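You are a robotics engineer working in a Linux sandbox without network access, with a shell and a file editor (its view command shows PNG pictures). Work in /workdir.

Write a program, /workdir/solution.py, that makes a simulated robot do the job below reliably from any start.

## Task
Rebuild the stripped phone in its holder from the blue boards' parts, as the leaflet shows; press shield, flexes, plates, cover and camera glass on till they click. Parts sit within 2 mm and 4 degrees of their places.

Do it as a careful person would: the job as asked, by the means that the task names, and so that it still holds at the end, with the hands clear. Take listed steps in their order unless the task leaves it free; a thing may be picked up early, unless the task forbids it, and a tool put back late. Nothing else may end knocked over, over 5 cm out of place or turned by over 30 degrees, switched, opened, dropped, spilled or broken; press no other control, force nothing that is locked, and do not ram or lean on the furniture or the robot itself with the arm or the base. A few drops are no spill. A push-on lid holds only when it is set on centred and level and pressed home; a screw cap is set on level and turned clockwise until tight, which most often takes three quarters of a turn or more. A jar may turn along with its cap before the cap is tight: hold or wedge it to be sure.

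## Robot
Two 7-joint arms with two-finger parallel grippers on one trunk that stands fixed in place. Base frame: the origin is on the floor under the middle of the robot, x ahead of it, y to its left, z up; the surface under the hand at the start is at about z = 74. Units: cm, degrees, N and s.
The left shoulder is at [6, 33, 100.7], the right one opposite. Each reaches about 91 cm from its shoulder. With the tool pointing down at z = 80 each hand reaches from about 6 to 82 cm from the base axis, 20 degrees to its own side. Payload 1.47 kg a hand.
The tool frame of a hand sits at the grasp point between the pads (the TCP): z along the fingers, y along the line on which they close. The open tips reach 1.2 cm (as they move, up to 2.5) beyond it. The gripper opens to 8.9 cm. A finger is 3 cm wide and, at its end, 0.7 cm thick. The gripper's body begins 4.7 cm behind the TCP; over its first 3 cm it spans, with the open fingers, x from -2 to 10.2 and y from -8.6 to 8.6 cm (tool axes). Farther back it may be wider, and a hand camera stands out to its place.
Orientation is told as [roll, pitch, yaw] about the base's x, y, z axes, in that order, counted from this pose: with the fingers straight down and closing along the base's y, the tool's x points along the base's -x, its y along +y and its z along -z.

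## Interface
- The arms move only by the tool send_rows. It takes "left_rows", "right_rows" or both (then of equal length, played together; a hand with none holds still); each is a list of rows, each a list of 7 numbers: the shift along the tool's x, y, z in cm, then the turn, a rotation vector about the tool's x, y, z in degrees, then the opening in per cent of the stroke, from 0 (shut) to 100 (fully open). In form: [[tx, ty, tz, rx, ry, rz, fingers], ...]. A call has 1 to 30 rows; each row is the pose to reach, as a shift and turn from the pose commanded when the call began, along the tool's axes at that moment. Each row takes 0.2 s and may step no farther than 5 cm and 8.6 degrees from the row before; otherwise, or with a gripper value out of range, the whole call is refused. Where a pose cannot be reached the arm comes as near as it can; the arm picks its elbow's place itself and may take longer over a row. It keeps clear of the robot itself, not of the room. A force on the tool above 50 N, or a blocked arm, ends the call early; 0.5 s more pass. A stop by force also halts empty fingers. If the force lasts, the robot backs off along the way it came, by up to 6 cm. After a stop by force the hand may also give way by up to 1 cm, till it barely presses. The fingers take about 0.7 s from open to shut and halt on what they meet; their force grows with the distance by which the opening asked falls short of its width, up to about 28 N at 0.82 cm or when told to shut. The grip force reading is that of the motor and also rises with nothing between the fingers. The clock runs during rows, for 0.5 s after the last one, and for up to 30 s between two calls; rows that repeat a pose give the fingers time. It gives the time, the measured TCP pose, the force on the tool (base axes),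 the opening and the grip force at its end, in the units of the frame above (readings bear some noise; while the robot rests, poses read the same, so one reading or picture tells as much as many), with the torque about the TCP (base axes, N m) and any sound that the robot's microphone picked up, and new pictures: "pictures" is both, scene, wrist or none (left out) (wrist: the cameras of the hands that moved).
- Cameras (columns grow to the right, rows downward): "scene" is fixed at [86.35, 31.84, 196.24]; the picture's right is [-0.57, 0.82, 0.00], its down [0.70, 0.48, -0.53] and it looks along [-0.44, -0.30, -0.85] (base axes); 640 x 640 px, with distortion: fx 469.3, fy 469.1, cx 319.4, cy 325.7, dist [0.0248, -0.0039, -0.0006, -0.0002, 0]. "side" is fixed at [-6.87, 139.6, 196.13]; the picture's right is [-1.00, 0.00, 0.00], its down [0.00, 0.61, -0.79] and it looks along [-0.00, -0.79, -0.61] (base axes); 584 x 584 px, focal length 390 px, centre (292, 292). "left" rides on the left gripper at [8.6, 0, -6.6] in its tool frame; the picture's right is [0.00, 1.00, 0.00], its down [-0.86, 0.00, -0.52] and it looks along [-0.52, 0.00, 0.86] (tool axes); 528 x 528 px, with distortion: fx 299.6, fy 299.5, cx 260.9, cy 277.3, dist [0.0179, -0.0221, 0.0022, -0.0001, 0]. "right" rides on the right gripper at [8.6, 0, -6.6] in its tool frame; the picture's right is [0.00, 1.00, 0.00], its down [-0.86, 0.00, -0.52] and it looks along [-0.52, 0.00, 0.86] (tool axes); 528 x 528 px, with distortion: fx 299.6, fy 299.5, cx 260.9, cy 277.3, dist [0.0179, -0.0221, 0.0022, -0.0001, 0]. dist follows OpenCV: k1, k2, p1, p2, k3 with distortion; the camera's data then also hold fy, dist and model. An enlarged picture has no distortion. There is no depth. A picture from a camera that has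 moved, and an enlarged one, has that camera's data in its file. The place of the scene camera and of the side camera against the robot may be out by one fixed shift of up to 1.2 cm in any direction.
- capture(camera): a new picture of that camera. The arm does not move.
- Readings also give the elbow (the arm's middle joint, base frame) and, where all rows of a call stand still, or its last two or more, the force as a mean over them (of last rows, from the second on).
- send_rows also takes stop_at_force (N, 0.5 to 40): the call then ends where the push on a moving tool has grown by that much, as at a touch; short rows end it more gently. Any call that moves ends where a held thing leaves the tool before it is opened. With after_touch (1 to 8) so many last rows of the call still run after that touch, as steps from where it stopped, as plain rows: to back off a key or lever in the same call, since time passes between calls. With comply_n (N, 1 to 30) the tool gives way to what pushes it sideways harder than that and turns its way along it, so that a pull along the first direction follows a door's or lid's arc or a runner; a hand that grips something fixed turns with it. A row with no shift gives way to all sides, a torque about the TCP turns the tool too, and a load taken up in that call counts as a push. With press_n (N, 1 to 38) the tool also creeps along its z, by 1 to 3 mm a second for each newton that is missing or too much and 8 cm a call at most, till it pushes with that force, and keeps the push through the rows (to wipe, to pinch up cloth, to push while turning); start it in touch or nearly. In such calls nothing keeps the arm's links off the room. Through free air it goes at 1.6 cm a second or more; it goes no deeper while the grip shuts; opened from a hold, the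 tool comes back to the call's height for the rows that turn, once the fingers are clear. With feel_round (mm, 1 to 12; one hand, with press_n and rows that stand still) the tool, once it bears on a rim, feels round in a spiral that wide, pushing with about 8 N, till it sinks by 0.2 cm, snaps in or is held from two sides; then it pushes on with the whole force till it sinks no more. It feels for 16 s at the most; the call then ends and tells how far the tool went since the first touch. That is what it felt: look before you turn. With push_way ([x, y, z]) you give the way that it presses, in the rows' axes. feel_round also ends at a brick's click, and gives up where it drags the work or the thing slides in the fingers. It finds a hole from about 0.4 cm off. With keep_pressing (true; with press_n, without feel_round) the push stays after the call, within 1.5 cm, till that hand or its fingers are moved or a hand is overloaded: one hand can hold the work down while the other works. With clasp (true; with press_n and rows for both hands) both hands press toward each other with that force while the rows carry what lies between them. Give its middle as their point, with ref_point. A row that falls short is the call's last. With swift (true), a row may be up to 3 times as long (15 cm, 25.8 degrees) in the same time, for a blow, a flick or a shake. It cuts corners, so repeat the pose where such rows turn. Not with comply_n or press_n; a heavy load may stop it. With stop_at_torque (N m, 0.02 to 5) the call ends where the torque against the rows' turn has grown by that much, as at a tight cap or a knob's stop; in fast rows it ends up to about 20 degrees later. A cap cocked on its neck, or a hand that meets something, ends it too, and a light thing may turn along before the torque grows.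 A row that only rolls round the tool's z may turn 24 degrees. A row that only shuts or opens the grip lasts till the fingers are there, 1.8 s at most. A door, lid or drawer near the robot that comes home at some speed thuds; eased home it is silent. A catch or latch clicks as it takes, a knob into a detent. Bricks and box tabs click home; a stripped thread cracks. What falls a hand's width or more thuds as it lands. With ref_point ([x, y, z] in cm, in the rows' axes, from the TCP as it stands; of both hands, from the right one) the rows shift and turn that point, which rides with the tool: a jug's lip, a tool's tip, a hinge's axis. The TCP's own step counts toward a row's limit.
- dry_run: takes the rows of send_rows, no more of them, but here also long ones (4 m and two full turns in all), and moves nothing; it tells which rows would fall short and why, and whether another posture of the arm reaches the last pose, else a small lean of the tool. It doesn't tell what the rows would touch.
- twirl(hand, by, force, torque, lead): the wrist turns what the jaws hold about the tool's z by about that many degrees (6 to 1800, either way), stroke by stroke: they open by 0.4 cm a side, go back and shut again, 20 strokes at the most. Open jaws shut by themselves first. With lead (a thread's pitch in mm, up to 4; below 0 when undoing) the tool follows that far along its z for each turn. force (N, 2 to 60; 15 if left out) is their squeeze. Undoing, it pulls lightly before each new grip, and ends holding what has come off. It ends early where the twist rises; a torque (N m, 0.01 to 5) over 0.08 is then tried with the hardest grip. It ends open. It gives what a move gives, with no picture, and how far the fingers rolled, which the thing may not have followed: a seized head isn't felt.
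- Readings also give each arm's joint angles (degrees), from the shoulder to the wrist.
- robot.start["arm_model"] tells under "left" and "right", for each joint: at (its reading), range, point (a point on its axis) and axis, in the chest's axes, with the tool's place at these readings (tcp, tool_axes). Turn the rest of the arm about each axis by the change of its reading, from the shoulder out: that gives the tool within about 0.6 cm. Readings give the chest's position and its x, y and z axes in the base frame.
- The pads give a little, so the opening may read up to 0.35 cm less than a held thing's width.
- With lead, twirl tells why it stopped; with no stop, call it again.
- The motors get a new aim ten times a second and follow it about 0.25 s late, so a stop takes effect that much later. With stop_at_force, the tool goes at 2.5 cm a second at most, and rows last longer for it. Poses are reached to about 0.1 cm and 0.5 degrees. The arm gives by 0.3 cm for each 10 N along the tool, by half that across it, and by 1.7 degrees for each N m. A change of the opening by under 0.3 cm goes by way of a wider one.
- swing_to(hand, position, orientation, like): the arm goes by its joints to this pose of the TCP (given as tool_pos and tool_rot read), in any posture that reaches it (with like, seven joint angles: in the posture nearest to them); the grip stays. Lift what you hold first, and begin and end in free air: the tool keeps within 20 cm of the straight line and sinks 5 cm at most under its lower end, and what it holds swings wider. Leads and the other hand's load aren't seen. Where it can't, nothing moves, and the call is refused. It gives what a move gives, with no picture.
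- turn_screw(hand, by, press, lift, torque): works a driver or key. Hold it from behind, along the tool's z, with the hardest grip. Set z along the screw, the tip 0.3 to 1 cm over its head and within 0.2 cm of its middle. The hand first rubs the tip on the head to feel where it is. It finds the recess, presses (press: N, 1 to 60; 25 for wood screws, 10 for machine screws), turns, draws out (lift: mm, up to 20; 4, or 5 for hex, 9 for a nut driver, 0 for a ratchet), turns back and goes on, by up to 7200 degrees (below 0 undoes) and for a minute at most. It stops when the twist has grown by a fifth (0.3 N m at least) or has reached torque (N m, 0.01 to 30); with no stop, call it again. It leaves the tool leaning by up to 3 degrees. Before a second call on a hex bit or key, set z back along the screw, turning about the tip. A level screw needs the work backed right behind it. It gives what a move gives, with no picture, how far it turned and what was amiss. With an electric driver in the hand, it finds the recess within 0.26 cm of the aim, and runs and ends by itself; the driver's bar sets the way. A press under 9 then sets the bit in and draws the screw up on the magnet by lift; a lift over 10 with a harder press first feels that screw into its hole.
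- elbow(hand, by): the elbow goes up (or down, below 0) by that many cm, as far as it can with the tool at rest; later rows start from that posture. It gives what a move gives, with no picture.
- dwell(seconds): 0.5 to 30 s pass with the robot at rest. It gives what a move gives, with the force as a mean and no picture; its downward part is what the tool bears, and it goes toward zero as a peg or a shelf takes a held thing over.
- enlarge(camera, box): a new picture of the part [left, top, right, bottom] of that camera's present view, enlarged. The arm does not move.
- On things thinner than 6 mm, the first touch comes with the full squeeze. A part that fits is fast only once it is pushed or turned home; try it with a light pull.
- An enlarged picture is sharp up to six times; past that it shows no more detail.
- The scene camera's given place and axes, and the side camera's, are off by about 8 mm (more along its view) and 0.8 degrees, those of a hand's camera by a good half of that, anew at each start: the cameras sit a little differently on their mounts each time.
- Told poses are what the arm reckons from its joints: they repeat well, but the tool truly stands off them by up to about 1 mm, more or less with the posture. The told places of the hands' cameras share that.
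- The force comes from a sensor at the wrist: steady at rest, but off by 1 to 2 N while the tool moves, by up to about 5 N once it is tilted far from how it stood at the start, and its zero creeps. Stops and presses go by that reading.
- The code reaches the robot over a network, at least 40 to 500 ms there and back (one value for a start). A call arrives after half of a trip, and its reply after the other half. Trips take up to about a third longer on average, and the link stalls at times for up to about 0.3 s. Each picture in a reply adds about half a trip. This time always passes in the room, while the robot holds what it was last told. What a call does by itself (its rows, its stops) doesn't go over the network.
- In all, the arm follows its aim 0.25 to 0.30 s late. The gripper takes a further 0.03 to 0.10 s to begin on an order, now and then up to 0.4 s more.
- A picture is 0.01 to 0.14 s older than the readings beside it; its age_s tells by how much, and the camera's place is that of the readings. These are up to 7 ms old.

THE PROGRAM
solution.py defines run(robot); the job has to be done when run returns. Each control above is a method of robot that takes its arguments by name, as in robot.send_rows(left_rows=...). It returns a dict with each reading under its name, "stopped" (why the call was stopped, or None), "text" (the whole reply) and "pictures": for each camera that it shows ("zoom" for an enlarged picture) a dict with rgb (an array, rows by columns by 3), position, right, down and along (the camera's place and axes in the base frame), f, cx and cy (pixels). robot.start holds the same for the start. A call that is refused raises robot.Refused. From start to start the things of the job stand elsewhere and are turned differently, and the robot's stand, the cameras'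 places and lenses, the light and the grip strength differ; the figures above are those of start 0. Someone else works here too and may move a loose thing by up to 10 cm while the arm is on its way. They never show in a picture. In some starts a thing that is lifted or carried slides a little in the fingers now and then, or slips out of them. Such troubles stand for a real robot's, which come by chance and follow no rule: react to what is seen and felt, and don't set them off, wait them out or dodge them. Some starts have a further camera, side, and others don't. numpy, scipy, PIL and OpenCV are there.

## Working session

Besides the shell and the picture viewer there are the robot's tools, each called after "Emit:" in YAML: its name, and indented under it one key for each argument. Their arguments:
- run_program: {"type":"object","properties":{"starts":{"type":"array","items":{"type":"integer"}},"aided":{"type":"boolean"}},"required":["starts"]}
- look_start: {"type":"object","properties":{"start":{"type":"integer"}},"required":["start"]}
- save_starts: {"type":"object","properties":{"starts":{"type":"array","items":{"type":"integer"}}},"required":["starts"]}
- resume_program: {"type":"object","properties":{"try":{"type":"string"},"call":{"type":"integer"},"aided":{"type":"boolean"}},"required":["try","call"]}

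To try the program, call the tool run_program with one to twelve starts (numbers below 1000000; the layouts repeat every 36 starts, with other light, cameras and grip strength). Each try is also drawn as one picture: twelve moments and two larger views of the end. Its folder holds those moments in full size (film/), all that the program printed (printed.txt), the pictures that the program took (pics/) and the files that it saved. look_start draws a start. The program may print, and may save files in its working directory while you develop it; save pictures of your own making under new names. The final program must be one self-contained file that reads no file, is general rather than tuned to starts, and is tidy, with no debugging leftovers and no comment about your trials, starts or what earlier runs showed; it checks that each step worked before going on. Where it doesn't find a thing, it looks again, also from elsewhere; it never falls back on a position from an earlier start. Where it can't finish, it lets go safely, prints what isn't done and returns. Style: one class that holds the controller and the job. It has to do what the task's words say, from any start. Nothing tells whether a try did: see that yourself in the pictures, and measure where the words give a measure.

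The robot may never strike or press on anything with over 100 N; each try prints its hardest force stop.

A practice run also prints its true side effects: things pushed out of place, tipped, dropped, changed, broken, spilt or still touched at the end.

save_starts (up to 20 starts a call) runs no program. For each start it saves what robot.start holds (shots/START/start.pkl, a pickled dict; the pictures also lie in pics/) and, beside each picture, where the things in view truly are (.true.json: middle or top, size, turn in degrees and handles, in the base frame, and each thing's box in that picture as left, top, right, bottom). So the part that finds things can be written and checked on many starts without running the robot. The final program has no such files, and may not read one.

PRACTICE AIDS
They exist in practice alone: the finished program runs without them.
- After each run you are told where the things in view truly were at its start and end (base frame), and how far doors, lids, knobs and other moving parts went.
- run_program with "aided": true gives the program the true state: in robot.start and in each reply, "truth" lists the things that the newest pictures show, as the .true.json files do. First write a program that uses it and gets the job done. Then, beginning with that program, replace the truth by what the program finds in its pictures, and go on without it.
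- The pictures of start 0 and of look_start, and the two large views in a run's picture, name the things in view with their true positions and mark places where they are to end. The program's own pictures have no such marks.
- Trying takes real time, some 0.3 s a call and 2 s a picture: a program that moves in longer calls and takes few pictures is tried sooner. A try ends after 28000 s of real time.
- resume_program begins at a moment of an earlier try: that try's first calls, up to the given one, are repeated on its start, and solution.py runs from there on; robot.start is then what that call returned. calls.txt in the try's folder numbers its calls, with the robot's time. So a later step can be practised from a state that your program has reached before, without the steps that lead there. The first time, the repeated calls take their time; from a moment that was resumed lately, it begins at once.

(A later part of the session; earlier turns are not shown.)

```bash
cd /workdir; sed -n 626,1010p core.py
```

```text
class PhoneBuilder:
    """Moves the arms, measures with the hand cameras and does the job."""

    def __init__(self, robot):
        self.robot = robot
        self.reading = robot.start
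        usual = dict(pocket=False, clicks=False, eager=False, rings=(), hollow=(), ends=None, traps=(), twist=0,
                     drift=0, pinch=0.3, sure=0.75)
        self.parts = {name: Record(name=name, **{**usual, **entry}) for name, entry in PARTS.items()}
        for part in self.parts.values():
            part.size, part.top, part.grip = max(part.shapes[0][2:4]), part.shapes[0][6], frame(*part.grip)
            part.tried, part.checks = [], 0
            part.edges = ring_outline(part.rings, part.top) if part.rings else outline(part.shapes)
            part.solid, part.middle = solid_outline(part), frame(z=np.mean(part.shapes[0][5:]))
        self.aim = {hand: self.tool(hand) for hand in SIDE}
        self.opening = dict.fromkeys(SIDE, STROKE)
        self.mount = {hand: np.linalg.inv(self.aim[hand]) @ camera_of(robot.start["pictures"][hand]) for hand in SIDE}
        self.phone = {}
        self.floor = {}
        self.board = {}
        self.overviews = {}
        self.fitted = {"phone": np.eye(4)}
        self.active = None
        self.clicked = False

    # Arms

    def tool(self, hand):
        pose = frame(*self.reading[hand + "_tool_pos"])
        turn = Rotation.from_euler("xyz", self.reading[hand + "_tool_rot"], degrees=True)
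        pose[:3, :3] = turn.as_matrix() @ np.diag([-1, 1, -1])
        return pose

    def gap(self, hand):
        return self.reading[hand + "_finger_gap"]

    def tip(self, hand):
        return self.tool(hand) @ corner(self.gap(hand))

    def load(self, hand):
        return self.reading[hand + "_ft_force"][2]

    def note(self, reply):
        self.reading = reply
        self.clicked |= "snap" in str(reply.get("heard"))

    def move(self, hand, *legs, **options):
        """Runs legs of (tool pose, opening in cm, cm a row); tells whether the last pose was reached."""
        path, here = [], self.aim[hand]
        for target, opening, pace in legs:
            way = between(here, target)
            steps = np.linalg.norm(way.reshape(2, 3), axis=1) / [pace, np.clip(4 * pace, 2, 8)]
            count = max(1, int(np.ceil(steps.max() - 1e-6)))
            path += [(here @ frame(*(way * k / count)), opening) for k in range(1, count + 1)]
            here = target
        for first in range(0, len(path), 30):
            chunk = path[first:first + 30]
            rows = [[*between(self.aim[hand], pose).tolist(), float(np.clip(100 * opening / STROKE, 0, 100))]
                    for pose, opening in chunk]
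            self.note(self.robot.send_rows(**{hand + "_rows": rows}, **options))
            self.aim[hand], self.opening[hand] = chunk[-1]
            if self.reading["stopped"] or "out of reach" in self.reading["text"]:
                self.aim[hand] = self.tool(hand)
                return False
        return True

    def posture(self, hand, target, way):
        """Joint angles for a tool pose, with the elbow up and the wrist turned little; way: its bend's sign, or 0."""
        model = self.robot.start["arm_model"][hand]
        chest, tool = frame(*self.reading["chest position"]), frame(*model["tcp"])
        chest[:3, :3], tool[:3, :3] = np.transpose(self.reading["chest axes"]), np.transpose(model["tool_axes"])

        def error(angles):
            pose = chest
            for point, axis, turn in zip(np.array(model["point"]), np.array(model["axis"]), angles - model["at"]):
                pose = pose @ frame(*point, *(axis * turn)) @ frame(*-point)
            wishes = np.array([0.02 * angles[1], 0.04 * (angles[2] - SWIVEL[hand]), 0.01 * angles[4]])
            return np.r_[between(pose @ tool, target), wishes]

        limits = np.array(model["range"], float)
        if way:
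            limits[5, int(way < 0)] = 0
        answers = [least_squares(error, [20, 30, SWIVEL[hand], 110, twist, bend, -twist], bounds=limits.T, max_nfev=60)
                   for twist in (60, -60) for bend in (30, -30) if bend * way >= 0]
        return min(answers, key=lambda answer: answer.cost).x.tolist()

    def strain(self, hand, pads):
        """By how much a pose of the pads overstretches the arm, or nears the wall or the other arm."""
        wrist = tool_for(pads, 1) @ frame(z=-HAND_LENGTH)
        x, y, z = apply(np.linalg.inv(wrist), np.add(self.reading["chest position"], SHOULDER[hand]))
        stretch = np.hypot(np.hypot(x, y) - WRIST_OFFSET, z)
        return max(stretch - ARM_REACH, WALL - wrist[1, 3], -SIDE[hand] * wrist[1, 3] - OVERSTEP, 0)

    def at_ease(self, hand, pose, height=None, limit=EASY_TURN):
        """The same place without tilt, turned as much like the pose as the arm follows with ease."""
        yaws = np.clip(heading_of(pose), -limit, limit) * np.array([1, 0.5, 0]) - 90
        choices = [frame(*level(pose, height)[:3, 3], rz=yaw) for yaw in yaws]
        return min(choices, key=lambda pads: self.strain(hand, pads))

    def swing(self, hand, target, like):
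        """Goes to a tool pose by the joints; tells whether the robot could."""
        place = target[:3, 3].tolist()
        turn = Rotation.from_matrix(target[:3, :3] @ np.diag([-1, 1, -1])).as_euler("xyz", degrees=True).tolist()
        try:
            reply = self.robot.swing_to(hand=hand, position=place, orientation=turn, like=like)
        except self.robot.Refused:
            return False
        self.note(reply)
        self.aim[hand] = self.tool(hand) if self.reading["stopped"] else target
        return not self.reading["stopped"]

    def lift(self, hand, height, opening=None, pace=0.6):
        self.move(hand, (frame(z=height) @ self.aim[hand], self.opening[hand] if opening is None else opening, pace))

    def travel(self, hand, target, opening):
        """Goes over to a tool pose by way of the greater height.

        A last swing sheds what the rows have strayed, but not near a joint's limit, where it could change the posture.
        """
        here = self.aim[hand]
        rise = target[2, 3] - here[2, 3]
        legs = [(target, opening, PACE)]
        if rise > 0.2:
            legs = [(frame(z=rise) @ here, self.opening[hand], 2), *legs]
        elif rise < -0.5:
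            legs = [(frame(z=-rise) @ target, opening, PACE), (target, opening, min(2.5, -rise / 2))]
        if not self.move(hand, *legs):
            return False
        angles = np.array(self.reading[hand + "_joint angles"])
        lowest, highest = np.transpose(self.robot.start["arm_model"][hand]["range"])
        if min(*(angles - lowest), *(highest - angles), angles[3] - STRETCHED) > 8:
            self.swing(hand, target, angles.tolist())
        return True

    def cross(self, hand, target, way=0):
        """Goes high over a tool pose by the joints, which sets the elbow afresh; a steep hand's wrist bends upward."""
        high = frame(z=max(TABLE + 13 - target[2, 3], 0)) @ target
        like = self.posture(hand, target, 1 if is_steep(target) else way)
        for straighten in (False, False, True):
            tip = self.tip(hand)
            if straighten:
                straight = frame(*tip[:2, 3], max(tip[2, 3], TABLE + 11), rz=-90)
                self.move(hand, (tool_for(straight, self.gap(hand)), self.opening[hand], 2))
            elif tip[2, 3] < TABLE + 10:
                self.lift(hand, TABLE + 11 - tip[2, 3], pace=3)
            if self.tip(hand)[2, 3] > TABLE + 8 and self.swing(hand, high, like):
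                return True
        return False

    def reach(self, hand, target, opening):
        """Goes to a tool pose: straight if it is near and the rows get there, else from above."""
        distance, turn = np.linalg.norm(between(self.aim[hand], target).reshape(2, 3), axis=1)
        if distance < 10 and turn < 40 and not is_steep(target) and self.travel(hand, target, opening):
            return True
        self.cross(hand, target)
        return self.travel(hand, target, opening)

    def touch(self, hand, expected, leeway):
        """Lowers the fingers gently on a surface about expected high; returns its height or None."""
        opening, tip = self.opening[hand], self.aim[hand] @ corner(self.gap(hand))
        near, beyond = (tool_for(level(tip, expected + d), self.gap(hand)) for d in (leeway, -leeway))
        free = self.move(hand, (near, opening, 0.5), (beyond, opening, 0.1), stop_at_force=2)
        height = self.tip(hand)[2, 3]
        return None if free and height < expected - leeway + 0.15 else height

    def push(self, hand):
        """Presses straight down from a touch, harder while nothing has clicked, then lifts off."""
        for force in (6, 14):
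            still, down = (self.aim[hand], self.opening[hand], 1), -self.aim[hand][2, :3]
            self.move(hand, *[still] * 7, press_n=force, push_way=down.tolist(), comply_n=2)
            self.aim[hand] = self.tool(hand)
            if self.clicked:
                break
        self.lift(hand, 1.4)
        self.aim[hand] = self.tool(hand)

    def park(self, hand):
        rest = tool_for(frame(54, 30 * SIDE[hand], TABLE + 16, rz=-90), self.opening[hand], 31)
        if not self.cross(hand, rest):
            self.travel(hand, rest, self.opening[hand])

    def let_go(self, hand):
        """Lowers what the fingers may hold until it touches, and opens them."""
        if self.gap(hand) > 0.2 and self.reading[hand + "_gripper_force"] > 1.5:
            down = frame(z=TABLE + 0.2 - self.tip(hand)[2, 3]) @ self.aim[hand]
            self.move(hand, (down, self.opening[hand], 0.5), stop_at_force=2)
        self.lift(hand, 0, opening=self.gap(hand) + 0.5)

    def use(self, hand):
        """Takes the other hand out of the way."""
        if self.active not in (None, hand):
            self.park(self.active)
        self.active = hand

    # Cameras

    def shot(self, hand, picture):
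        tool, gap = self.tool(hand), self.gap(hand)
        blocks = [(tool @ frame(0, side * (gap / 2 + out), finger_length(gap) - back), np.array(half))
                  for side in (-1, 1) for out, back, half in FINGER]
        return Record(image=np.sqrt(picture["rgb"].astype(np.float32) / 255), tool=tool, blocks=blocks,
                      camera=tool @ self.mount[hand], dist=picture.get("dist", np.zeros(5)),
                      focal=np.array([picture["f"], picture.get("fy", picture["f"])]),
                      centre=np.array([picture["cx"], picture["cy"]]))

    def capture(self, hand):
        return self.shot(hand, self.robot.capture(camera=hand)["pictures"][hand])

    def look(self, hand, point, size):
        """An enlarged picture that shows a square of this size around a point."""
        lens = self.robot.start["pictures"][hand]
        x, y, z = apply(np.linalg.inv(self.tool(hand) @ self.mount[hand]), point)
        width = lens["rgb"].shape[0]
        side = int(np.clip(max(size, 8) * lens["f"] / z, width / 6, width))
        middle = lens["cx"] + lens["f"] * x / z, lens["cy"] + lens["f"] * y / z
        left, top = (int(np.clip(pixel - side / 2, 0, width - side)) for pixel in middle)
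        reply = self.robot.enlarge(camera=hand, box=[left, top, left + side, top + side])
        return self.shot(hand, reply["pictures"]["zoom"])

    def overview(self, hand):
        """A picture of a hand's board and the phone, always from the same place."""
        self.use(hand)
        board, phone = self.board[hand][:3, 3], self.phone[hand][:3, 3]
        place = frame(max(board[0] - 20, phone[0] - 26), (board[1] + phone[1]) / 2, TABLE + 24, rz=-90)
        self.cross(hand, tool_for(place, 0, 31))
        self.lift(hand, 0, opening=0)
        return self.capture(hand)

    def calibrate(self, hand):
        """Finds how the camera sits on its mount from the fingers' outline."""
        shot = self.look(hand, apply(self.tool(hand), [0, 0, 1.2]), self.gap(hand) + 4)
        shot.blocks = []
        edges = moved(np.linalg.inv(self.mount[hand]), finger_outline(self.gap(hand)))
        pose, quality = fit([shot], edges, shot.camera, (1, 1, 1, 0, 0, 0), (0.5, 0.5, 0.5, 0.1, 0.1, 0.4))
        self.mount[hand] = self.mount[hand] @ np.linalg.inv(pose) @ shot.camera
        return quality > 0.6

    def board_outline(self, hand):
        edges = [outline([BOARDS[hand]], spacing=0.4)]
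        edges += [moved(frame(*part.home, PEDESTAL), outline(part.shapes[:1], spacing=0.4))
                  for part in self.parts.values() if part.hand == hand]
        return np.vstack(edges)

    def phone_outline(self):
        """The edges of the phone as far as it is built, and the boxes that hide some of them."""
        pockets = [(*part.seat[1:3], *np.add(part.shapes[0][2:4], POCKET_PLAY), 0.1, 0, RIB_HEIGHT)
                   for part in self.parts.values() if part.pocket and part.name not in self.fitted]
        edges = np.vstack([outline([BEZEL], walls=True, sign=1), outline([HOLDER], spacing=0.4)]
                          + [outline([pocket], inward=True, walls=True, sign=1) for pocket in pockets])
        length, breadth = RIM[2:4]
        walls = [(s * (length / 2 + 0.1), 0, 0.2, breadth, 0, 0, RIM[6]) for s in (-1, 1)]
        walls += [(0, s * (breadth / 2 + 0.1), length, 0.2, 0, 0, RIM[6]) for s in (-1, 1)]
        boxes = [block(np.eye(4), wall) for wall in walls]
        boxes += [block(self.fitted[name], part.shapes[0], 0.04)
                  for name, part in self.parts.items() if name in self.fitted]
        return edges, boxes

    def measure_phone(self, hand, blocks=(), near=True):
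        """Where the phone appears from the arm's present posture; near: it was measured closely before."""
        edges, boxes = self.phone_outline()
        guess = self.phone[hand]
        boxes = [*((guess @ pose, half) for pose, half in boxes), *blocks]
        shots, results = [self.look(hand, guess[:3, 3], 17)], [(guess, 0.45)]
        if not near:
            results.append(fit(shots, edges, guess, (0.4, 0.4, 0, 0, 0, 1.6), (0.5, 0.5, 0.3, 0.5, 0.5, 2), boxes))
        else:
            results.append(fit(shots, edges, guess, (0.15, 0.15, 0, 0, 0, 0.6), (0.1, 0.1, 0.05, 0.1, 0.1, 0.2), boxes))
        if results[1][1] < 0.75:
            pose, quality = fit(shots, edges, guess, (0.5, 0.5, 0.5, 0, 0, 0), (0.3, 0.3, 0.3, 0.1, 0.1, 0.5), boxes)
            results.append((pose, quality - 0.08))
        return max(results, key=lambda result: result[1])[0]

    # The job

    def survey(self, hand):
        """Calibrates a hand's camera and finds its board and the phone, from another place if need be."""
        yaws = np.arange(-136, -43, 2)
        for x, y, height in ((60, 18, 21), (64, 14, 27), (56, 24, 27), (64, 22, 16)):
            if not self.cross(hand, tool_for(frame(x, y * SIDE[hand], TABLE + height, rz=-90), 5, 31)):
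                continue
            self.move(hand, (self.aim[hand], 6, 1))
            if not self.calibrate(hand):
                continue
            shot = self.capture(hand)
            for found, edges, middle, span, seen, lies, scale in (
                    (self.board, self.board_outline(hand), (68, 18 * SIDE[hand]), 36, PEDESTAL, BOARD_THICKNESS, 4),
                    (self.phone, self.phone_outline()[0], (72, 5), 25, FLOOR_HEIGHT, FLOOR_HEIGHT, 6)):
                guess = level(search(shot, edges, (*middle, TABLE + seen), span, yaws, scale)[0], TABLE + lies)
                pose, quality = fit([shot], edges, guess, (0.5, 0.5, 0, 0, 0, 2), (1, 1, 0, 0, 0, 3))
                if quality > 0.65:
                    found[hand] = pose
            if hand in self.board and hand in self.phone:
                return
        raise RuntimeError(f"the {hand} hand's camera does not find its board and the phone")

    def sound(self, hand, place):
        """The height at which the fingertips meet a surface that is seen at this place."""
        for _ in range(3):
            self.reach(hand, tool_for(level(place) @ frame(z=1.6), 1), 1)
            height = self.touch(hand, place[2, 3], 0.4)
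            self.lift(hand, 2, pace=1)
            if height is not None and abs(height - place[2, 3]) < 0.25:
                return height
        raise RuntimeError(f"the {hand} hand does not feel a surface where it is seen")

    def study(self, hand):
        """Takes the heights of a hand's board and of the phone's floor by touch, and measures the phone."""
        self.use(hand)
        self.board[hand][2, 3] = self.sound(hand, self.board[hand] @ frame(0, -9 if hand == "right" else -8))
        for part in self.parts.values():
            if part.hand == hand:
                part.pose = part.pedestal = self.board[hand] @ frame(*part.home, PEDESTAL)
        self.reach(hand, tool_for(level(self.phone[hand]) @ frame(0.8, -0.3, 1.6), 1), 1)
        self.phone[hand] = self.measure_phone(hand, near=False)
        middle = self.phone[hand] @ frame(0.8, -0.3)
        self.floor[hand] = self.sound(hand, middle) - middle[2, 3]
        self.overviews[hand] = [self.overview(hand)]

    def seat_of(self, part):
        """The part's place in the phone's frame."""
        return self.fitted[part.seat[0]] @ frame(*part.seat[1:])

    def goal(self, part, phone):
        """A part's seat in the phone as seen, level and at the height at which the fingers meet it."""
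        doubt = np.clip((phone[2, 3] - self.phone[part.hand][2, 3]) / 2, -0.05, 0.05)
        return level(frame(z=self.floor[part.hand] - doubt) @ phone @ self.seat_of(part))

    def near_seat(self, part):
        seat = self.goal(part, self.phone[part.hand])
        return np.linalg.norm((part.pose - seat)[:3, 3]) < 1.1 and tilt_of(part.pose) < 30

    def table(self, hand):
        return self.board[hand][2, 3] - BOARD_THICKNESS

    def obstacles(self, part):
        """Boxes round all that stands on the table but this part."""
        phone = self.phone[part.hand]
        boxes = [block(phone, shape) for shape in (HOLDER, BEZEL, *TABS)]
        boxes += [block(self.board[hand], BOARDS[hand]) for hand in SIDE]
        boxes += [(phone @ pose, half) for pose, half in self.phone_outline()[1]]
        for other in self.parts.values():
            boxes.append(block(other.pedestal, (0, 0, *0.75 * np.array(other.shapes[0][2:4]), 0, 0, 0)))
            if other.name != part.name and other.name not in self.fitted:
                boxes += [block(other.pose, shape) for shape in other.shapes]
        return boxes

    def buried(self, part, pose):
        """Whether a pose puts a part inside what is known to stand there."""
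        middle = (pose @ part.middle)[None, :3, 3]
        return headroom(middle, self.table(part.hand), self.obstacles(part)) < -0.25 - 0.02 * part.size

    def holds(self, part):
        return abs(self.gap(part.hand) - part.width) < 0.2 and self.reading[part.hand + "_gripper_force"] > 2.5

    def view(self, part, pose):
        return self.look(part.hand, pose[:3, 3], part.size + 2.5)

    def measure(self, part, place, reach, spread):
        """Measures a part that should lie at a place, or else near it; returns its pose and the fit's quality."""
        shots, step = [self.view(part, place)], np.clip(12 / part.size, 1, 8)
        pose, quality = fit(shots, part.edges, place, reach, spread)
        if quality < 0.8:
            yaws = yaw_of(place) + np.arange(-30, 30, step)
            found = search(shots[0], part.edges, place[:3, 3] + [0, 0, part.top], 1.5, yaws, 20)
            tilt = np.linalg.inv(level(place, 0)) @ place
            other, better = max((fit(shots, part.edges, level(match, 0) @ tilt, (0.15, 0.15, 0, 0, 0, step),
                                     (0.3, 0.3, 0.1, 0, 0, step)) for match in found), key=lambda result: result[1])
            if better > quality + 0.08:
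                return other, better
        return pose, quality

    def approach(self, part, place):
        """Brings the open fingers over a place and measures the part there; returns how well it is seen, or 0."""
        for _ in range(2):
            over = self.at_ease(part.hand, place @ part.grip, max(place[2, 3], TABLE + 1.2) + 1.6)
            if not self.reach(part.hand, tool_for(over, part.width), min(part.width + 0.7, STROKE)):
                return 0
            pose, quality = self.measure(part, place, (0.5, 0.5, 0, 0, 0, 2), (1, 1, 0, 0, 0, 1))
            if quality < 0.66 or self.buried(part, pose):
                return 0
            shift, place = between(place, pose), pose
            if np.linalg.norm(shift[:2]) < 0.7 and abs(shift[5]) < 4:
                break
        part.pose = place
        return quality
```

```bash
cd /workdir; sed -n 1010,1372p core.py; cat dev.py
```

```text
        return quality

    def confirm(self, part, place):
        """Checks by sight and touch that a part lies at a place, and leaves the open fingers over it."""
        quality = self.approach(part, place)
        if not quality or tilt_of(part.pose) > 6 or part.clicks and self.near_seat(part):
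            return quality > part.sure
        proud = self.feel(part, part.spots[0] if part.pocket else (0, 0, part.top))
        self.lift(part.hand, 1.3)
        if proud is None:
            return False
        height = part.pose[2, 3] + proud
        quality = self.approach(part, frame(z=proud) @ part.pose)
        misfit = height - part.pose[2, 3]
        part.pose = frame(z=misfit) @ part.pose
        return quality > part.sure - 0.06 and abs(misfit) < 0.2

    def examine(self, part, spot):
        """Looks at a spot from three sides; returns an upright and an overturned (quality, pose), likelier first."""
        shots, finds = [], {}
        for back, side in ((6, -5), (13, 0), (6, 5)):
            x, y = spot.place[:2] + [-back - 0.3 * part.size, side]
            self.reach(part.hand, tool_for(frame(x, y, TABLE + 6 + 0.6 * part.size, rz=-90), 0, 31), 0)
            shots.append(self.look(part.hand, spot.place, 1.6 * part.size + 4))
        others = [other.pose @ other.middle for other in self.parts.values()
                  if other is not part and other.size < 1.6 * part.size]
        for middle, quality in recognise(shots, part, spot)[:40]:
            pose = middle @ np.linalg.inv(part.middle)
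            taken = any(np.linalg.norm((middle - other)[:3, 3]) < 0.4 for other in others)
            if quality > 0.92 - 0.45 * spot.strength and not taken and not self.buried(part, pose):
                alike = (pose @ frame(rz=spin) for spin in range(0, 360, symmetry(part.shapes)))
                pose = max(alike, key=lambda twin: twin[:3, 0] @ part.pedestal[:3, 0] - 2 * abs(twin[2, 0]))
                finds.setdefault(tilt_of(pose) < 45, (quality, pose))
        return list(finds.values())

    def recognised(self, part, spots):
        """Looks for a part at some spots and notes the first find that bears a check, the doubtful ones last."""
        def bears(pose):
            part.pose = pose
            return tilt_of(pose) > 6 and not self.near_seat(part) or self.confirm(part, pose)

        doubtful = []
        for spot in spots:
            finds = self.examine(part, spot)
            if finds and finds[0][0] > 0.7 and bears(finds.pop(0)[1]):
                return True
            doubtful += finds
        return any(bears(pose) for _, pose in sorted(doubtful, key=lambda find: -find[0])[:3])

    def locate(self, part):
        """Finds a stray part by what has changed on the table: lately, since the start, or on the other side."""
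        last, (other_hand,) = part.pose, set(SIDE) - {part.hand}
        done = [other for other in self.parts.values() if other.name in self.fitted]

        def promise(spot):
            from_pedestal, from_last = (apart(frame(*spot.place), place) for place in (part.pedestal, last))
            return spot.strength - 0.4 * (from_pedestal < 1) + 0.2 * (from_last < 2 + part.size / 2)

        def explained(spot):
            return any(apart(frame(*spot.place), place) < 2 for other in done for place in (other.pedestal, other.pose))

        for hand, earlier in ((part.hand, -1), (part.hand, 0), (other_hand, 0)):
            spots = sorted(changes(self.overviews[hand][earlier], self.overview(hand), part), key=promise, reverse=True)
            self.use(part.hand)
            if self.recognised(part, [spot for spot in spots if earlier or not explained(spot)][:4]):
                return
            if earlier and any(self.confirm(part, level(place)) for place in (last, part.pedestal)):
                return
        raise RuntimeError(f"the {part.name} is not found lying where it can be gripped")

    def best_grip(self, part):
        """The pads' frame and width that suit a part where it lies: the usual ones, unless others have more room."""
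        _, _, length, breadth, radius, bottom, top = part.shapes[0]
        depth, boxes = part.grip[2, 3], self.obstacles(part)
        shallow = part.pose @ frame(z=max(top - 0.25, bottom + 0.05, depth) - depth)
        grips = [(part.grip, part.width, -0.2 * (tilt_of(part.pose) < 6) - 0.5 * self.near_seat(part))]
        for turn in (0, 90, -90, 180):
            width, side = (breadth, length) if turn % 180 else (length, breadth)
            grips += [(frame(rz=turn) @ frame(0, share * (side - 2 * radius), depth, rx=roll), width,
                       0.3 * abs(share) + abs(roll) / 400)
                      for share in (0, -0.2, 0.2, -0.4, 0.4) for roll in (0, 20, -20, -40) if width + 0.7 < STROKE]

        def cost(grip, width, bother):
            pads = shallow @ grip
            room = headroom(apply(pads, hand_points(width)), self.table(part.hand), boxes)
            failures = sum(np.exp(-unlike(grip, tried, 1, 30)) for tried in part.tried)
            bother += abs(heading_of(pads)) / 600 + abs(pads[2, 0]) + 2 * self.strain(part.hand, pads) + 0.2 * failures
            bother += 0.5 * is_steep(tool_for(pads, width)) + 2 * max(-0.8 - pads[2, 1], 0)
            return bother - min(3 * room + 0.15, room / 2, 0.1)

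        grip, width, _ = min(grips, key=lambda entry: cost(*entry))
        part.tried.append(grip)
        return grip, width

    def free_wrist(self, part):
        """Bends the wrist the other way if the arm, as it stands over a part, could not carry it to its seat.

        A downward bend shortens the arm's reach, and has to leave some to spare.
        """
        hand, here = part.hand, self.aim[part.hand]
        bend = self.reading[hand + "_joint angles"][5]
        seat = level(self.goal(part, self.phone[hand]), -1) @ np.linalg.inv(level(part.pose, 0)) @ here
        way = between(here, frame(2.5 * (bend < 0)) @ seat)
        short = "short" in self.robot.dry_run(**{hand + "_rows": [[*way.tolist(), 50]]})["text"]
        if short or bend < 0 and self.posture(hand, seat, bend)[3] < STRETCHED + 22:
            self.cross(hand, here, -bend)
            self.travel(hand, here, self.opening[hand])
            self.approach(part, part.pose)

    def pick(self, part):
        """Lifts a part from where it was measured; returns its pose in the tool's frame, or None."""
        hand, width, thin = part.hand, part.width, part.top < 0.2
        wide, squeeze = self.opening[hand], width - part.pinch
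        grip = tool_for(part.pose @ part.grip, width)
        self.move(hand, (frame(z=1) @ grip, wide, 1))
        for deeper in (0, 0.09, 0.18):
            target = frame(z=-deeper) @ grip
            free = self.move(hand, (frame(z=0.3) @ target, wide, 0.35), (target, wide, 0.15), stop_at_force=3)
            if not free:
                short = self.tip(hand)[2, 3] + (-0.04 if thin else 0.02) - (target @ corner(width))[2, 3]
                target = frame(z=max(short, 0)) @ target
            self.move(hand, (target, wide, 1), (target, width + 0.1, 1), (target, squeeze, 1))
            on_pads = self.gap(hand) > width - (0.03 if thin else 0.06)
            if on_pads or self.clicked or not free or deeper > 0.1:
                break
            self.move(hand, (target, wide, 1))
        if self.clicked or not self.holds(part):
            squeeze = wide
            self.move(hand, (target, wide, 1))
        held = np.linalg.inv(self.tool(hand)) @ part.pose
        height = max(TABLE + 3 + 0.1 * part.size - part.pose[2, 3], 1 + 0.1 * part.size)
        self.move(hand, (frame(z=0.3) @ target, squeeze, 0.3), (frame(z=height) @ target, squeeze, 0.8))
        if self.holds(part):
            return held
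        self.let_go(hand)
        return None

    def regard(self, part, held):
        """Measures how a part sits in the fingers, which centre it; returns its pose in the tool's frame."""
        tool, pads, pivot = self.tool(part.hand), corner(part.width), part.grip
        guess = tool @ pads @ frame(0, *(np.linalg.inv(pads) @ held @ pivot)[1:3, 3])
        length, sag = part.shapes[0][2], 2 if part.width < 0.6 else 0
        pose, quality = fit([self.view(part, tool @ held)], moved(np.linalg.inv(pivot), part.edges), guess,
                            (0, 0.5, 0, 0, 0, 0.3 * length + 2 * part.twist),
                            (0.005 + 0.004 * part.twist, 0.3, 0, sag, sag / 5, 0.06 * length + part.twist))
        return np.linalg.inv(tool) @ (pose if quality > 0.5 else guess) @ np.linalg.inv(pivot)

    def release(self, part, target):
        """Opens the fingers at a tool pose, or just above it if they bear on something there."""
        hand, squeeze, ajar = part.hand, self.opening[part.hand], part.width + AJAR
        unloaded = self.load(hand)
        self.move(hand, (frame(z=0.4) @ target, squeeze, 0.4), (target, squeeze, 0.2))
        if self.load(hand) > unloaded + 0.9:
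            target = frame(z=0.04 + (self.load(hand) - unloaded) / 28) @ target
            self.move(hand, (target, squeeze, 1))
        above = frame(z=1.3) @ target
        self.move(hand, (target, ajar, 1), (target, ajar, 1), (above, ajar, 0.45), (above, min(ajar + 1.8, STROKE), 1))

    def carry(self, part, held, place, height):
        """Carries a part to a height over a place; returns its pose in the tool's frame, or None if it is lost."""
        hand, hover = part.hand, frame(z=height) @ place @ np.linalg.inv(held)
        arrived = self.travel(hand, hover, self.opening[hand])
        if not arrived and self.holds(part):
            arrived = self.cross(hand, hover) and self.travel(hand, hover, self.opening[hand])
        if arrived and self.holds(part):
            part.pose = place
            return self.regard(part, held)
        here = level(self.tool(hand) @ held, part.pose[2, 3])
        behind = (part.pose - here)[:3, 3] * min(2 * PACE / (apart(part.pose, here) + 1e-6), 1)
        part.pose = place if arrived else frame(*behind) @ here
        self.let_go(hand)
        return None

    def place(self, part, held):
        """Carries a part to its seat and lets it go; tells whether it got there."""
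        hand, height = part.hand, 1.2 - part.shapes[0][5] - 0.6 * self.seat_of(part)[2, 3]
        held = self.carry(part, held, self.goal(part, self.phone[hand]), height)
        if held is None:
            return False
        phone = self.measure_phone(hand, [block(self.tool(hand) @ held, part.shapes[0], 0.05)])
        drop = max(part.clear - (np.linalg.inv(held) @ corner(part.width))[2, 3], 0.02)
        over_seat = self.goal(part, phone) @ frame(0, DRAG * part.width + part.drift, drop)
        self.release(part, over_seat @ np.linalg.inv(held))
        return True

    def lay_down(self, loose, spot):
        """Picks a loose part up and lets it go just above the table, at a spot's place and in its attitude."""
        hand, width = loose.hand, loose.width

        def lowered():
            tips = apply(np.linalg.inv(held), [(x, 0, finger_length(width)) for x in (-1.5, 1.5)])
            hull = apply(np.linalg.inv(loose.base) @ loose.middle, loose.solid[:, :3])
            return frame(z=self.table(hand) + 0.08 - apply(spot, np.vstack([tips, hull]))[:, 2].min()) @ spot

        over = frame(z=max(TABLE + 1.2 - loose.pose[2, 3], 0) + 1.6) @ tool_for(loose.pose @ loose.grip, width)
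        if not self.reach(hand, over, width + 0.7):
            return False
        pose, quality = self.measure(loose, loose.pose, (0.4, 0.4, 0, 0, 0, 2), (0.5, 0.5, 0, 0, 0, 1))
        loose.pose = pose if quality > 0.66 else loose.pose
        held = self.pick(loose)
        if held is not None:
            held = self.carry(loose, held, lowered(), 3.5 + 0.1 * loose.size)
        if held is None:
            return False
        self.release(loose, lowered() @ np.linalg.inv(held))
        loose.tried.clear()
        return True

    def set_aside(self, part):
        """Takes a part that lies badly for its usual grip a step toward lying well on the clear table.

        Returns None if it lies well already, and else whether it has been laid down upright.
        """
        hand, loose = part.hand, lying(part)
        free = frame(-SIDE[hand] * max(6 - part.size / 2, 0), CLEARING if loose.upright else FORECOURT)
        spot = level(self.phone[hand] @ free, self.table(hand))
        tilt, heading = tilt_of(loose.pose), abs(heading_of(loose.pose))
        if not loose.upright and apart(loose.pose, spot) < 6 and tilt < 15 and heading < 40:
            near_end = min(0.5 - loose.shapes[0][3] / 2, 0) * loose.flat
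            loose.grip = np.linalg.inv(loose.pose) @ level(loose.pose) @ loose.grip @ frame(y=near_end, rx=STEEP)
            spot = spot @ frame(rx=-104 if loose.flat else -80)
        else:
            loose.grip, loose.width = self.best_grip(loose)
            if loose.grip is part.grip and tilt < 6 and heading < EASY_TURN:
                return None
            turn, limit = frame(rz=yaw_of(loose.grip)), 90 if apart(loose.pose, spot) < 2 else EASY_TURN
            spot = self.at_ease(hand, spot @ turn, limit=limit) @ np.linalg.inv(turn)
        done = self.lay_down(loose, spot)
        part.pose = loose.pose @ np.linalg.inv(loose.base)
        return done and loose.upright

    def inspect(self, part, phone):
        """Measures a part in the phone; returns its pose in its seat's frame, or None."""
        seat, turn = phone @ self.seat_of(part), 1.5 if part.pocket else 5
        pose, quality = self.measure(part, seat @ frame(z=0.1 * part.clicks), (0.3, 0.3, 0, 0, 0, turn),
                                     (0.2, 0.2, 0.006 * part.size, 0, 0, turn))
        if quality < 0.6:
            return None
        offset = level(np.linalg.inv(seat) @ pose, 0)
        part.pose = self.goal(part, phone) @ offset
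        return offset

    def feel(self, part, spot):
        """Sets the shut fingertips on a spot of a part; returns how proud it stands, or None."""
        place = self.at_ease(part.hand, part.pose @ frame(*spot))
        self.reach(part.hand, tool_for(frame(z=1) @ place, 0.1), 0.1)
        height = self.touch(part.hand, place[2, 3] + 0.15, 0.4)
        return None if height is None else height - place[2, 3]

    def slide(self, part, offset, wedge):
        """Draws a part toward its seat under a fingertip.

        wedge: if the way is across the phone, the fingers' slant bears on the part's rear edge instead.
        """
        hand = part.hand
        spot = np.array(max(part.ends or part.spots, key=lambda point: np.linalg.norm(apply(offset, point) - point)))
        way = spot - apply(offset, spot)
        wedge &= abs(way[1]) > abs(way[0])
        if wedge:
            breadth = next(shape[3] for shape in part.shapes if shape[6] == spot[2])
            spot = spot - [0, np.sign(way[1]) * (breadth / 2 + 0.1), 0]
        if self.feel(part, spot) is not None:
            down = frame(z=-0.1) @ self.aim[hand]
            beyond = 0.15 if wedge else 0.08 if part.pocket else 0.02
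            way = part.pose[:3, :3] @ way * (1 + beyond / np.linalg.norm(way))
            self.move(hand, (down, 0.1, 1), (down, 0.1, 1), *[(frame(*way) @ down, 0.1, 0.1)] * 3)
        self.lift(hand, 1.3)
        self.lift(hand, 0, opening=STROKE)

    def press(self, part):
        """Feels whether a part lies flat, and presses it if it has to click; tells whether it is home."""
        slack = 0.01 * part.checks
        for spot in part.spots:
            proud = self.feel(part, spot)
            if part.clicks and proud is not None and -0.15 < proud < 0.25 + 2 * slack:
                self.push(part.hand)
            else:
                self.lift(part.hand, 1.3)
        if part.clicks or proud is None:
            return part.clicks and self.clicked
        flat = -0.12 - slack < proud < (0.08 if part.pocket else 0.13) + slack
        if flat and part.pocket:
            self.floor[part.hand] += np.clip((proud - 0.025) / 2, -0.04, 0.04)
        return flat

    def settle(self, part):
        """Checks a part that lies under the open fingers at its seat and brings it home; tells whether it is."""
        for attempt in range(4):
            offset = self.inspect(part, self.measure_phone(part.hand))
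            if offset is None:
                if not self.clicked:
                    return False
                offset = np.eye(4)
            if self.clicked or sits(part, offset, 0.01 * attempt):
                if self.press(part):
                    self.fitted[part.name] = self.seat_of(part) @ offset
                    return True
            elif part.eager or apart(offset, np.eye(4)) > 1 or abs(yaw_of(offset)) > (12 if part.pocket else MAX_TURN):
                return False
            part.checks += 1
            self.slide(part, offset, part.pocket and attempt != 2)
        return False

    def fit_part(self, part):
        """Picks, places and checks a part, and fetches it again where it goes astray."""
        self.overviews[part.hand][1:] = [self.overview(part.hand)]
        self.clicked, unchecked = False, self.fitted.pop(part.name, None) is not None
        known = True
        for attempt in range(16):
            if not (known and (self.confirm if attempt else self.approach)(part, part.pose)):
                self.locate(part)
            if not ((unchecked or self.clicked) and self.near_seat(part)):
                unchecked = True
                astray = attempt or unlike(part.pedestal, part.pose, 1, np.array([8, 8, 30])) > 0.7
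                known = self.set_aside(part) if astray else None
                if known is not None:
                    continue
                self.free_wrist(part)
                held = self.pick(part)
                if held is None or not self.place(part, held):
                    continue
            part.eager &= attempt < 9
            if self.settle(part):
                return
            unchecked, known = False, attempt % 3 < 2
        raise RuntimeError(f"the {part.name} does not go home")

    def review(self, names):
        """Looks once more at loose parts in the phone, and refits any that has left its place."""
        hand = self.active
        self.reach(hand, tool_for(level(self.phone[hand]) @ frame(0, -6.5, 4), 0), 0)
        phone = self.measure_phone(hand)
        parts = [self.parts[name] for name in names]
        offsets = [self.inspect(Record(**{**vars(part), "hand": hand}), phone) for part in parts]
        for part, offset in zip(parts, offsets):
            if offset is None or not sits(part, offset, 0.04):
                self.fit_part(part)

    def prepare(self):
        for hand in SIDE:
            self.survey(hand)
        self.active = "left"
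        for hand in ("right", "left"):
            self.study(hand)

    def work(self):
        try:
            self.prepare()
            for part in self.parts.values():
                if part.traps:
                    self.review(part.traps)
                self.fit_part(part)
        except (RuntimeError, self.robot.Refused) as trouble:
            print("Stopped:", trouble)
        if self.active:
            self.let_go(self.active)
            self.park(self.active)
        missing = [name for name in self.parts if name not in self.fitted]
        print("Not fitted: " + ", ".join(missing) if missing else "The phone is rebuilt.")


def run(robot):
    PhoneBuilder(robot).work()

# ---------------- debugging harness ----------------
import pickle, base64, time, zlib
np.set_printoptions(suppress=True, linewidth=200, precision=3)
import builtins
_log = []
def print(*a, **k):
    if not _log: _log.append(open('log.txt', 'w'))
    builtins.print(*a, file=_log[0], flush=True)
    if str(a[0]).startswith(('The phone', 'Not ', 'Stopped', '>>')): builtins.print(*a)
_fit = fit; _n = [0]; TAG = ['']; QUIET = [False]; LAST = []
def overlay(shot, edges, pose, blocks):
    im = np.ascontiguousarray((shot.image ** 1.5 * 255).astype('u1')[..., ::-1])
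    v = sight(shot, edges, pose, blocks)
    im = cv2.resize(im, None, fx=2, fy=2, interpolation=cv2.INTER_CUBIC)
    for p in v.pixels: cv2.circle(im, tuple(np.rint((p * 2 + .5) * 16).astype(int)), 20, (0, 0, 255), -1, cv2.LINE_AA, 4)
    return im
def fit(shots, edges, guess, reach, spread, blocks=()):
    pose, q = _fit(shots, edges, guess, reach, spread, blocks); LAST[:] = [shots]
    if QUIET[0]: return pose, q
    _n[0] += 1
    name = f'f{_n[0]:03d}_{TAG[0]}'
    print(f'  fit {name} q={q:.2f} d={between(guess, pose)} at {pose[:3,3]} {yaw_of(pose):.2f}')
    cv2.imwrite(name + '.jpg', np.hstack([overlay(s, edges, pose, blocks) for s in shots]), [1, 88])
    ss = [{**vars(s), 'image': np.rint(s.image ** 2 * 255).astype('u1')} for s in shots]
    pickle.dump((ss, edges, guess, reach, spread, blocks, pose, q), open(name + '.pkl', 'wb'))
    return pose, q
_recognise = recognise; _changes = changes
def pack(sh): return {**vars(sh), 'image': np.rint(sh.image ** 2 * 255).astype('u1')}
def changes(before, after, part):
    r = _changes(before, after, part); _n[0] += 1; print('CHANGES', f'c{_n[0]:03d}', [(x.place[:2].round(1).tolist(), round(float(x.strength), 2)) for x in r[:6]]); PAIR[:] = [before, after]
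    cv2.imwrite(f'c{_n[0]:03d}_{TAG[0]}.jpg', np.hstack([(x.image ** 1.5 * 255).astype('u1')[..., ::-1] for x in (before, after)])); return r
PAIR = []
def recognise(shots, part, spot):
    r = _recognise(shots, part, spot); _n[0] += 1; name = f'r{_n[0]:03d}_{TAG[0]}'; QUIET[0] = False
    print('RECOGNISE', name, spot.place[:2].round(1), [(p[:3, 3].round(1).tolist(), round(yaw_of(p)), round(tilt_of(p)), round(q, 2)) for p, q in r[:3]])
    cv2.imwrite(name + '.jpg', np.hstack([overlay(x, part.solid, r[0][0], ()) for x in shots]), [1, 80])
    pickle.dump(dict(name=part.name, views=[pack(x) for x in shots], before=pack(PAIR[0]), after=pack(PAIR[1]), place=spot.place, best=r[0]), open(name + '.pkl', 'wb'))
    return r
USUAL = ('t:', 'left_', 'right_', 'chest', 'left joints allow', 'right joints allow', 'stopped in')
class Spy:
    def __init__(s, robot, n=0): s._r = robot; s.start = robot.start; s.Refused = robot.Refused; s.n = n
    def __getattr__(s, k):
        f = getattr(s._r, k)
        def g(**kw):
            try: r = f(**kw)
            except s.Refused as e:
                print('REFUSED', k, str(e)[:300]); raise
            if k == 'dry_run':
                s.n += 1; print(f'#{s.n} DRY', {a: (b if a != 'text' else b[:400]) for a, b in r.items() if a in ('text', 'stopped')}); return r
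            s.n += 1
            if k in ('capture', 'enlarge'): return r
            h = kw.get('hand') or ('left' if 'left_rows' in kw else 'right')
            o = Record(reading=r); T = PhoneBuilder.tool(o, h) @ corner(r[h + '_finger_gap'])
            e = between(level(T), T)[3:5]
            print(f"#{s.n} t{r['t']} {h[0]} tip {T[:3,3]} yaw {yaw_of(T):.1f} tilt {e.round(1)} gap {r[h+'_finger_gap']} {r[h+'_gripper_force']}N F {r[h+'_ft_force']} E {np.rint(r[h+'_elbow']).astype(int)} J {np.rint(r[h+'_joint angles']).astype(int)}", str(r['stopped'] or '')[:75], *[l[:260] for l in r['text'].split('\n') if l and not l.strip().startswith(USUAL+('hardest','stops so')) and 'joints allow' not in l])
            return r
        return g
KEEP = ('aim', 'opening', 'mount', 'correction', 'phone', 'floor', 'board', 'fitted', 'active')
class Dev(PhoneBuilder):
    def __init__(s, robot):
        st = pickle.loads(zlib.decompress(base64.b64decode(STATE))) if STATE else None
        spy = Spy(robot, st['n'] if st else 0)
        if st: spy.start = {**robot.start, 'pictures': {h: {**p, 'rgb': np.zeros((528, 528, 3), 'u1')} for h, p in st['lens'].items()}}
        super().__init__(spy)
        if st:
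            for k, v in st['vars'].items(): setattr(s, k, v)
            s.overviews = {h: [] for h in SIDE}
            for n, p in st['poses'].items(): s.parts[n].pose = p; s.parts[n].pedestal = s.board[s.parts[n].hand] @ frame(*s.parts[n].home, PEDESTAL)
    def save(s, name):
        st = dict(n=s.robot.n, vars={k: v for k, v in vars(s).items() if k not in ('robot', 'reading', 'parts', 'overviews', 'exam')}, poses={n: getattr(p, 'pose', None) for n, p in s.parts.items()}, peds={n: getattr(p, 'pedestal', None) for n, p in s.parts.items()},
                  lens={h: {k: v for k, v in s.robot.start['pictures'][h].items() if k != 'rgb'} for h in SIDE})
        pickle.dump(st, open(f'state_{s.robot.n:03d}.pkl', 'wb')); print(f'== {name}: state {s.robot.n} t={s.reading["t"]}')
    def fit_part(s, part):
        s.save(part.name); TAG[0] = part.name.replace(' ', '_'); return super().fit_part(part)
    def inspect(s, part, *a, **k):
        r = super().inspect(part, *a, **k); print('RESULT', part.name, None if r is None else between(np.eye(4), r)[[0, 1, 5]]); return r
    def review(s, names):
        s.save('review'); TAG[0] = 'review'; return super().review(names)
    def feel(s, part, *a, **k):
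        r = super().feel(part, *a, **k); print('HEIGHT', part.name, r if r is None else round(r, 3)); return r
    def slide(s, part, *a, **k):
        print('SLIDE', part.name); return super().slide(part, *a, **k)
    def pick(s, part, *a, **k):
        r = super().pick(part, *a, **k); print('GRIP', part.name, None if r is None else (np.linalg.inv(r) @ corner(part.width))[:3, 3]); return r
    def examine(s, part, spot):
        QUIET[0] = True; s.exam = part; t0 = time.process_time(); r = super().examine(part, spot); QUIET[0] = False
        print('EXAMINED', part.name, *[(round(q, 2), p[:3, 3].round(2).tolist(), round(yaw_of(p)), round(tilt_of(p))) for q, p in r], 'cpu', round(time.process_time() - t0)); s.truth(part); return r
    def lay_down(s, loose, spot):
        print('LAY', loose.name, 'upright' if loose.upright else 'overturned', loose.shapes[0][2:4], 'heading', round(heading_of(loose.pose)), 'tilt', round(tilt_of(loose.pose)), 'grip', between(np.eye(4), loose.grip).round(1), 'to', round(heading_of(spot)), round(tilt_of(spot)))
        r = super().lay_down(loose, spot); print('LAID', r); return r
    def truth(s, part):
        key = {'battery': 'slim battery', 'dock plate': 'dock cover', 'board plate': 'board cover'}.get(part.name, part.name)
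        for t in s.reading.get('truth') or []:
            if key in t['name']: print('TRUTH', t.get('centre'), t.get('yaw'), t.get('tilt'))
    def best_grip(s, part):
        g, w = super().best_grip(part)
        _, _, _, _, _, bottom, top = part.shapes[0]; depth = part.grip[2, 3]
        pads = part.pose @ frame(z=max(top - 0.25, bottom + 0.05, depth) - depth) @ g
        print('CHOICE', part.name, 'usual' if g is part.grip else (round(yaw_of(g)), g[:3, 3].round(2).tolist(), round(tilt_of(g))), 'room', round(headroom(apply(pads, hand_points(w)), s.table(part.hand), s.obstacles(part)), 2),
              'strain', round(s.strain(part.hand, pads), 1), 'part', part.pose[:3, 3].round(2), round(yaw_of(part.pose)), round(tilt_of(part.pose))); s.truth(part)
        return g, w
    def release(s, part, target):
        print('TARGET', (target @ corner(part.width))[:3, 3]); return super().release(part, target)
    def snap(s, hand, point, size, name):
        sh = s.look(hand, point, size); cv2.imwrite(name + '.png', (sh.image ** 1.5 * 255).astype('u1')[..., ::-1]); return sh
```

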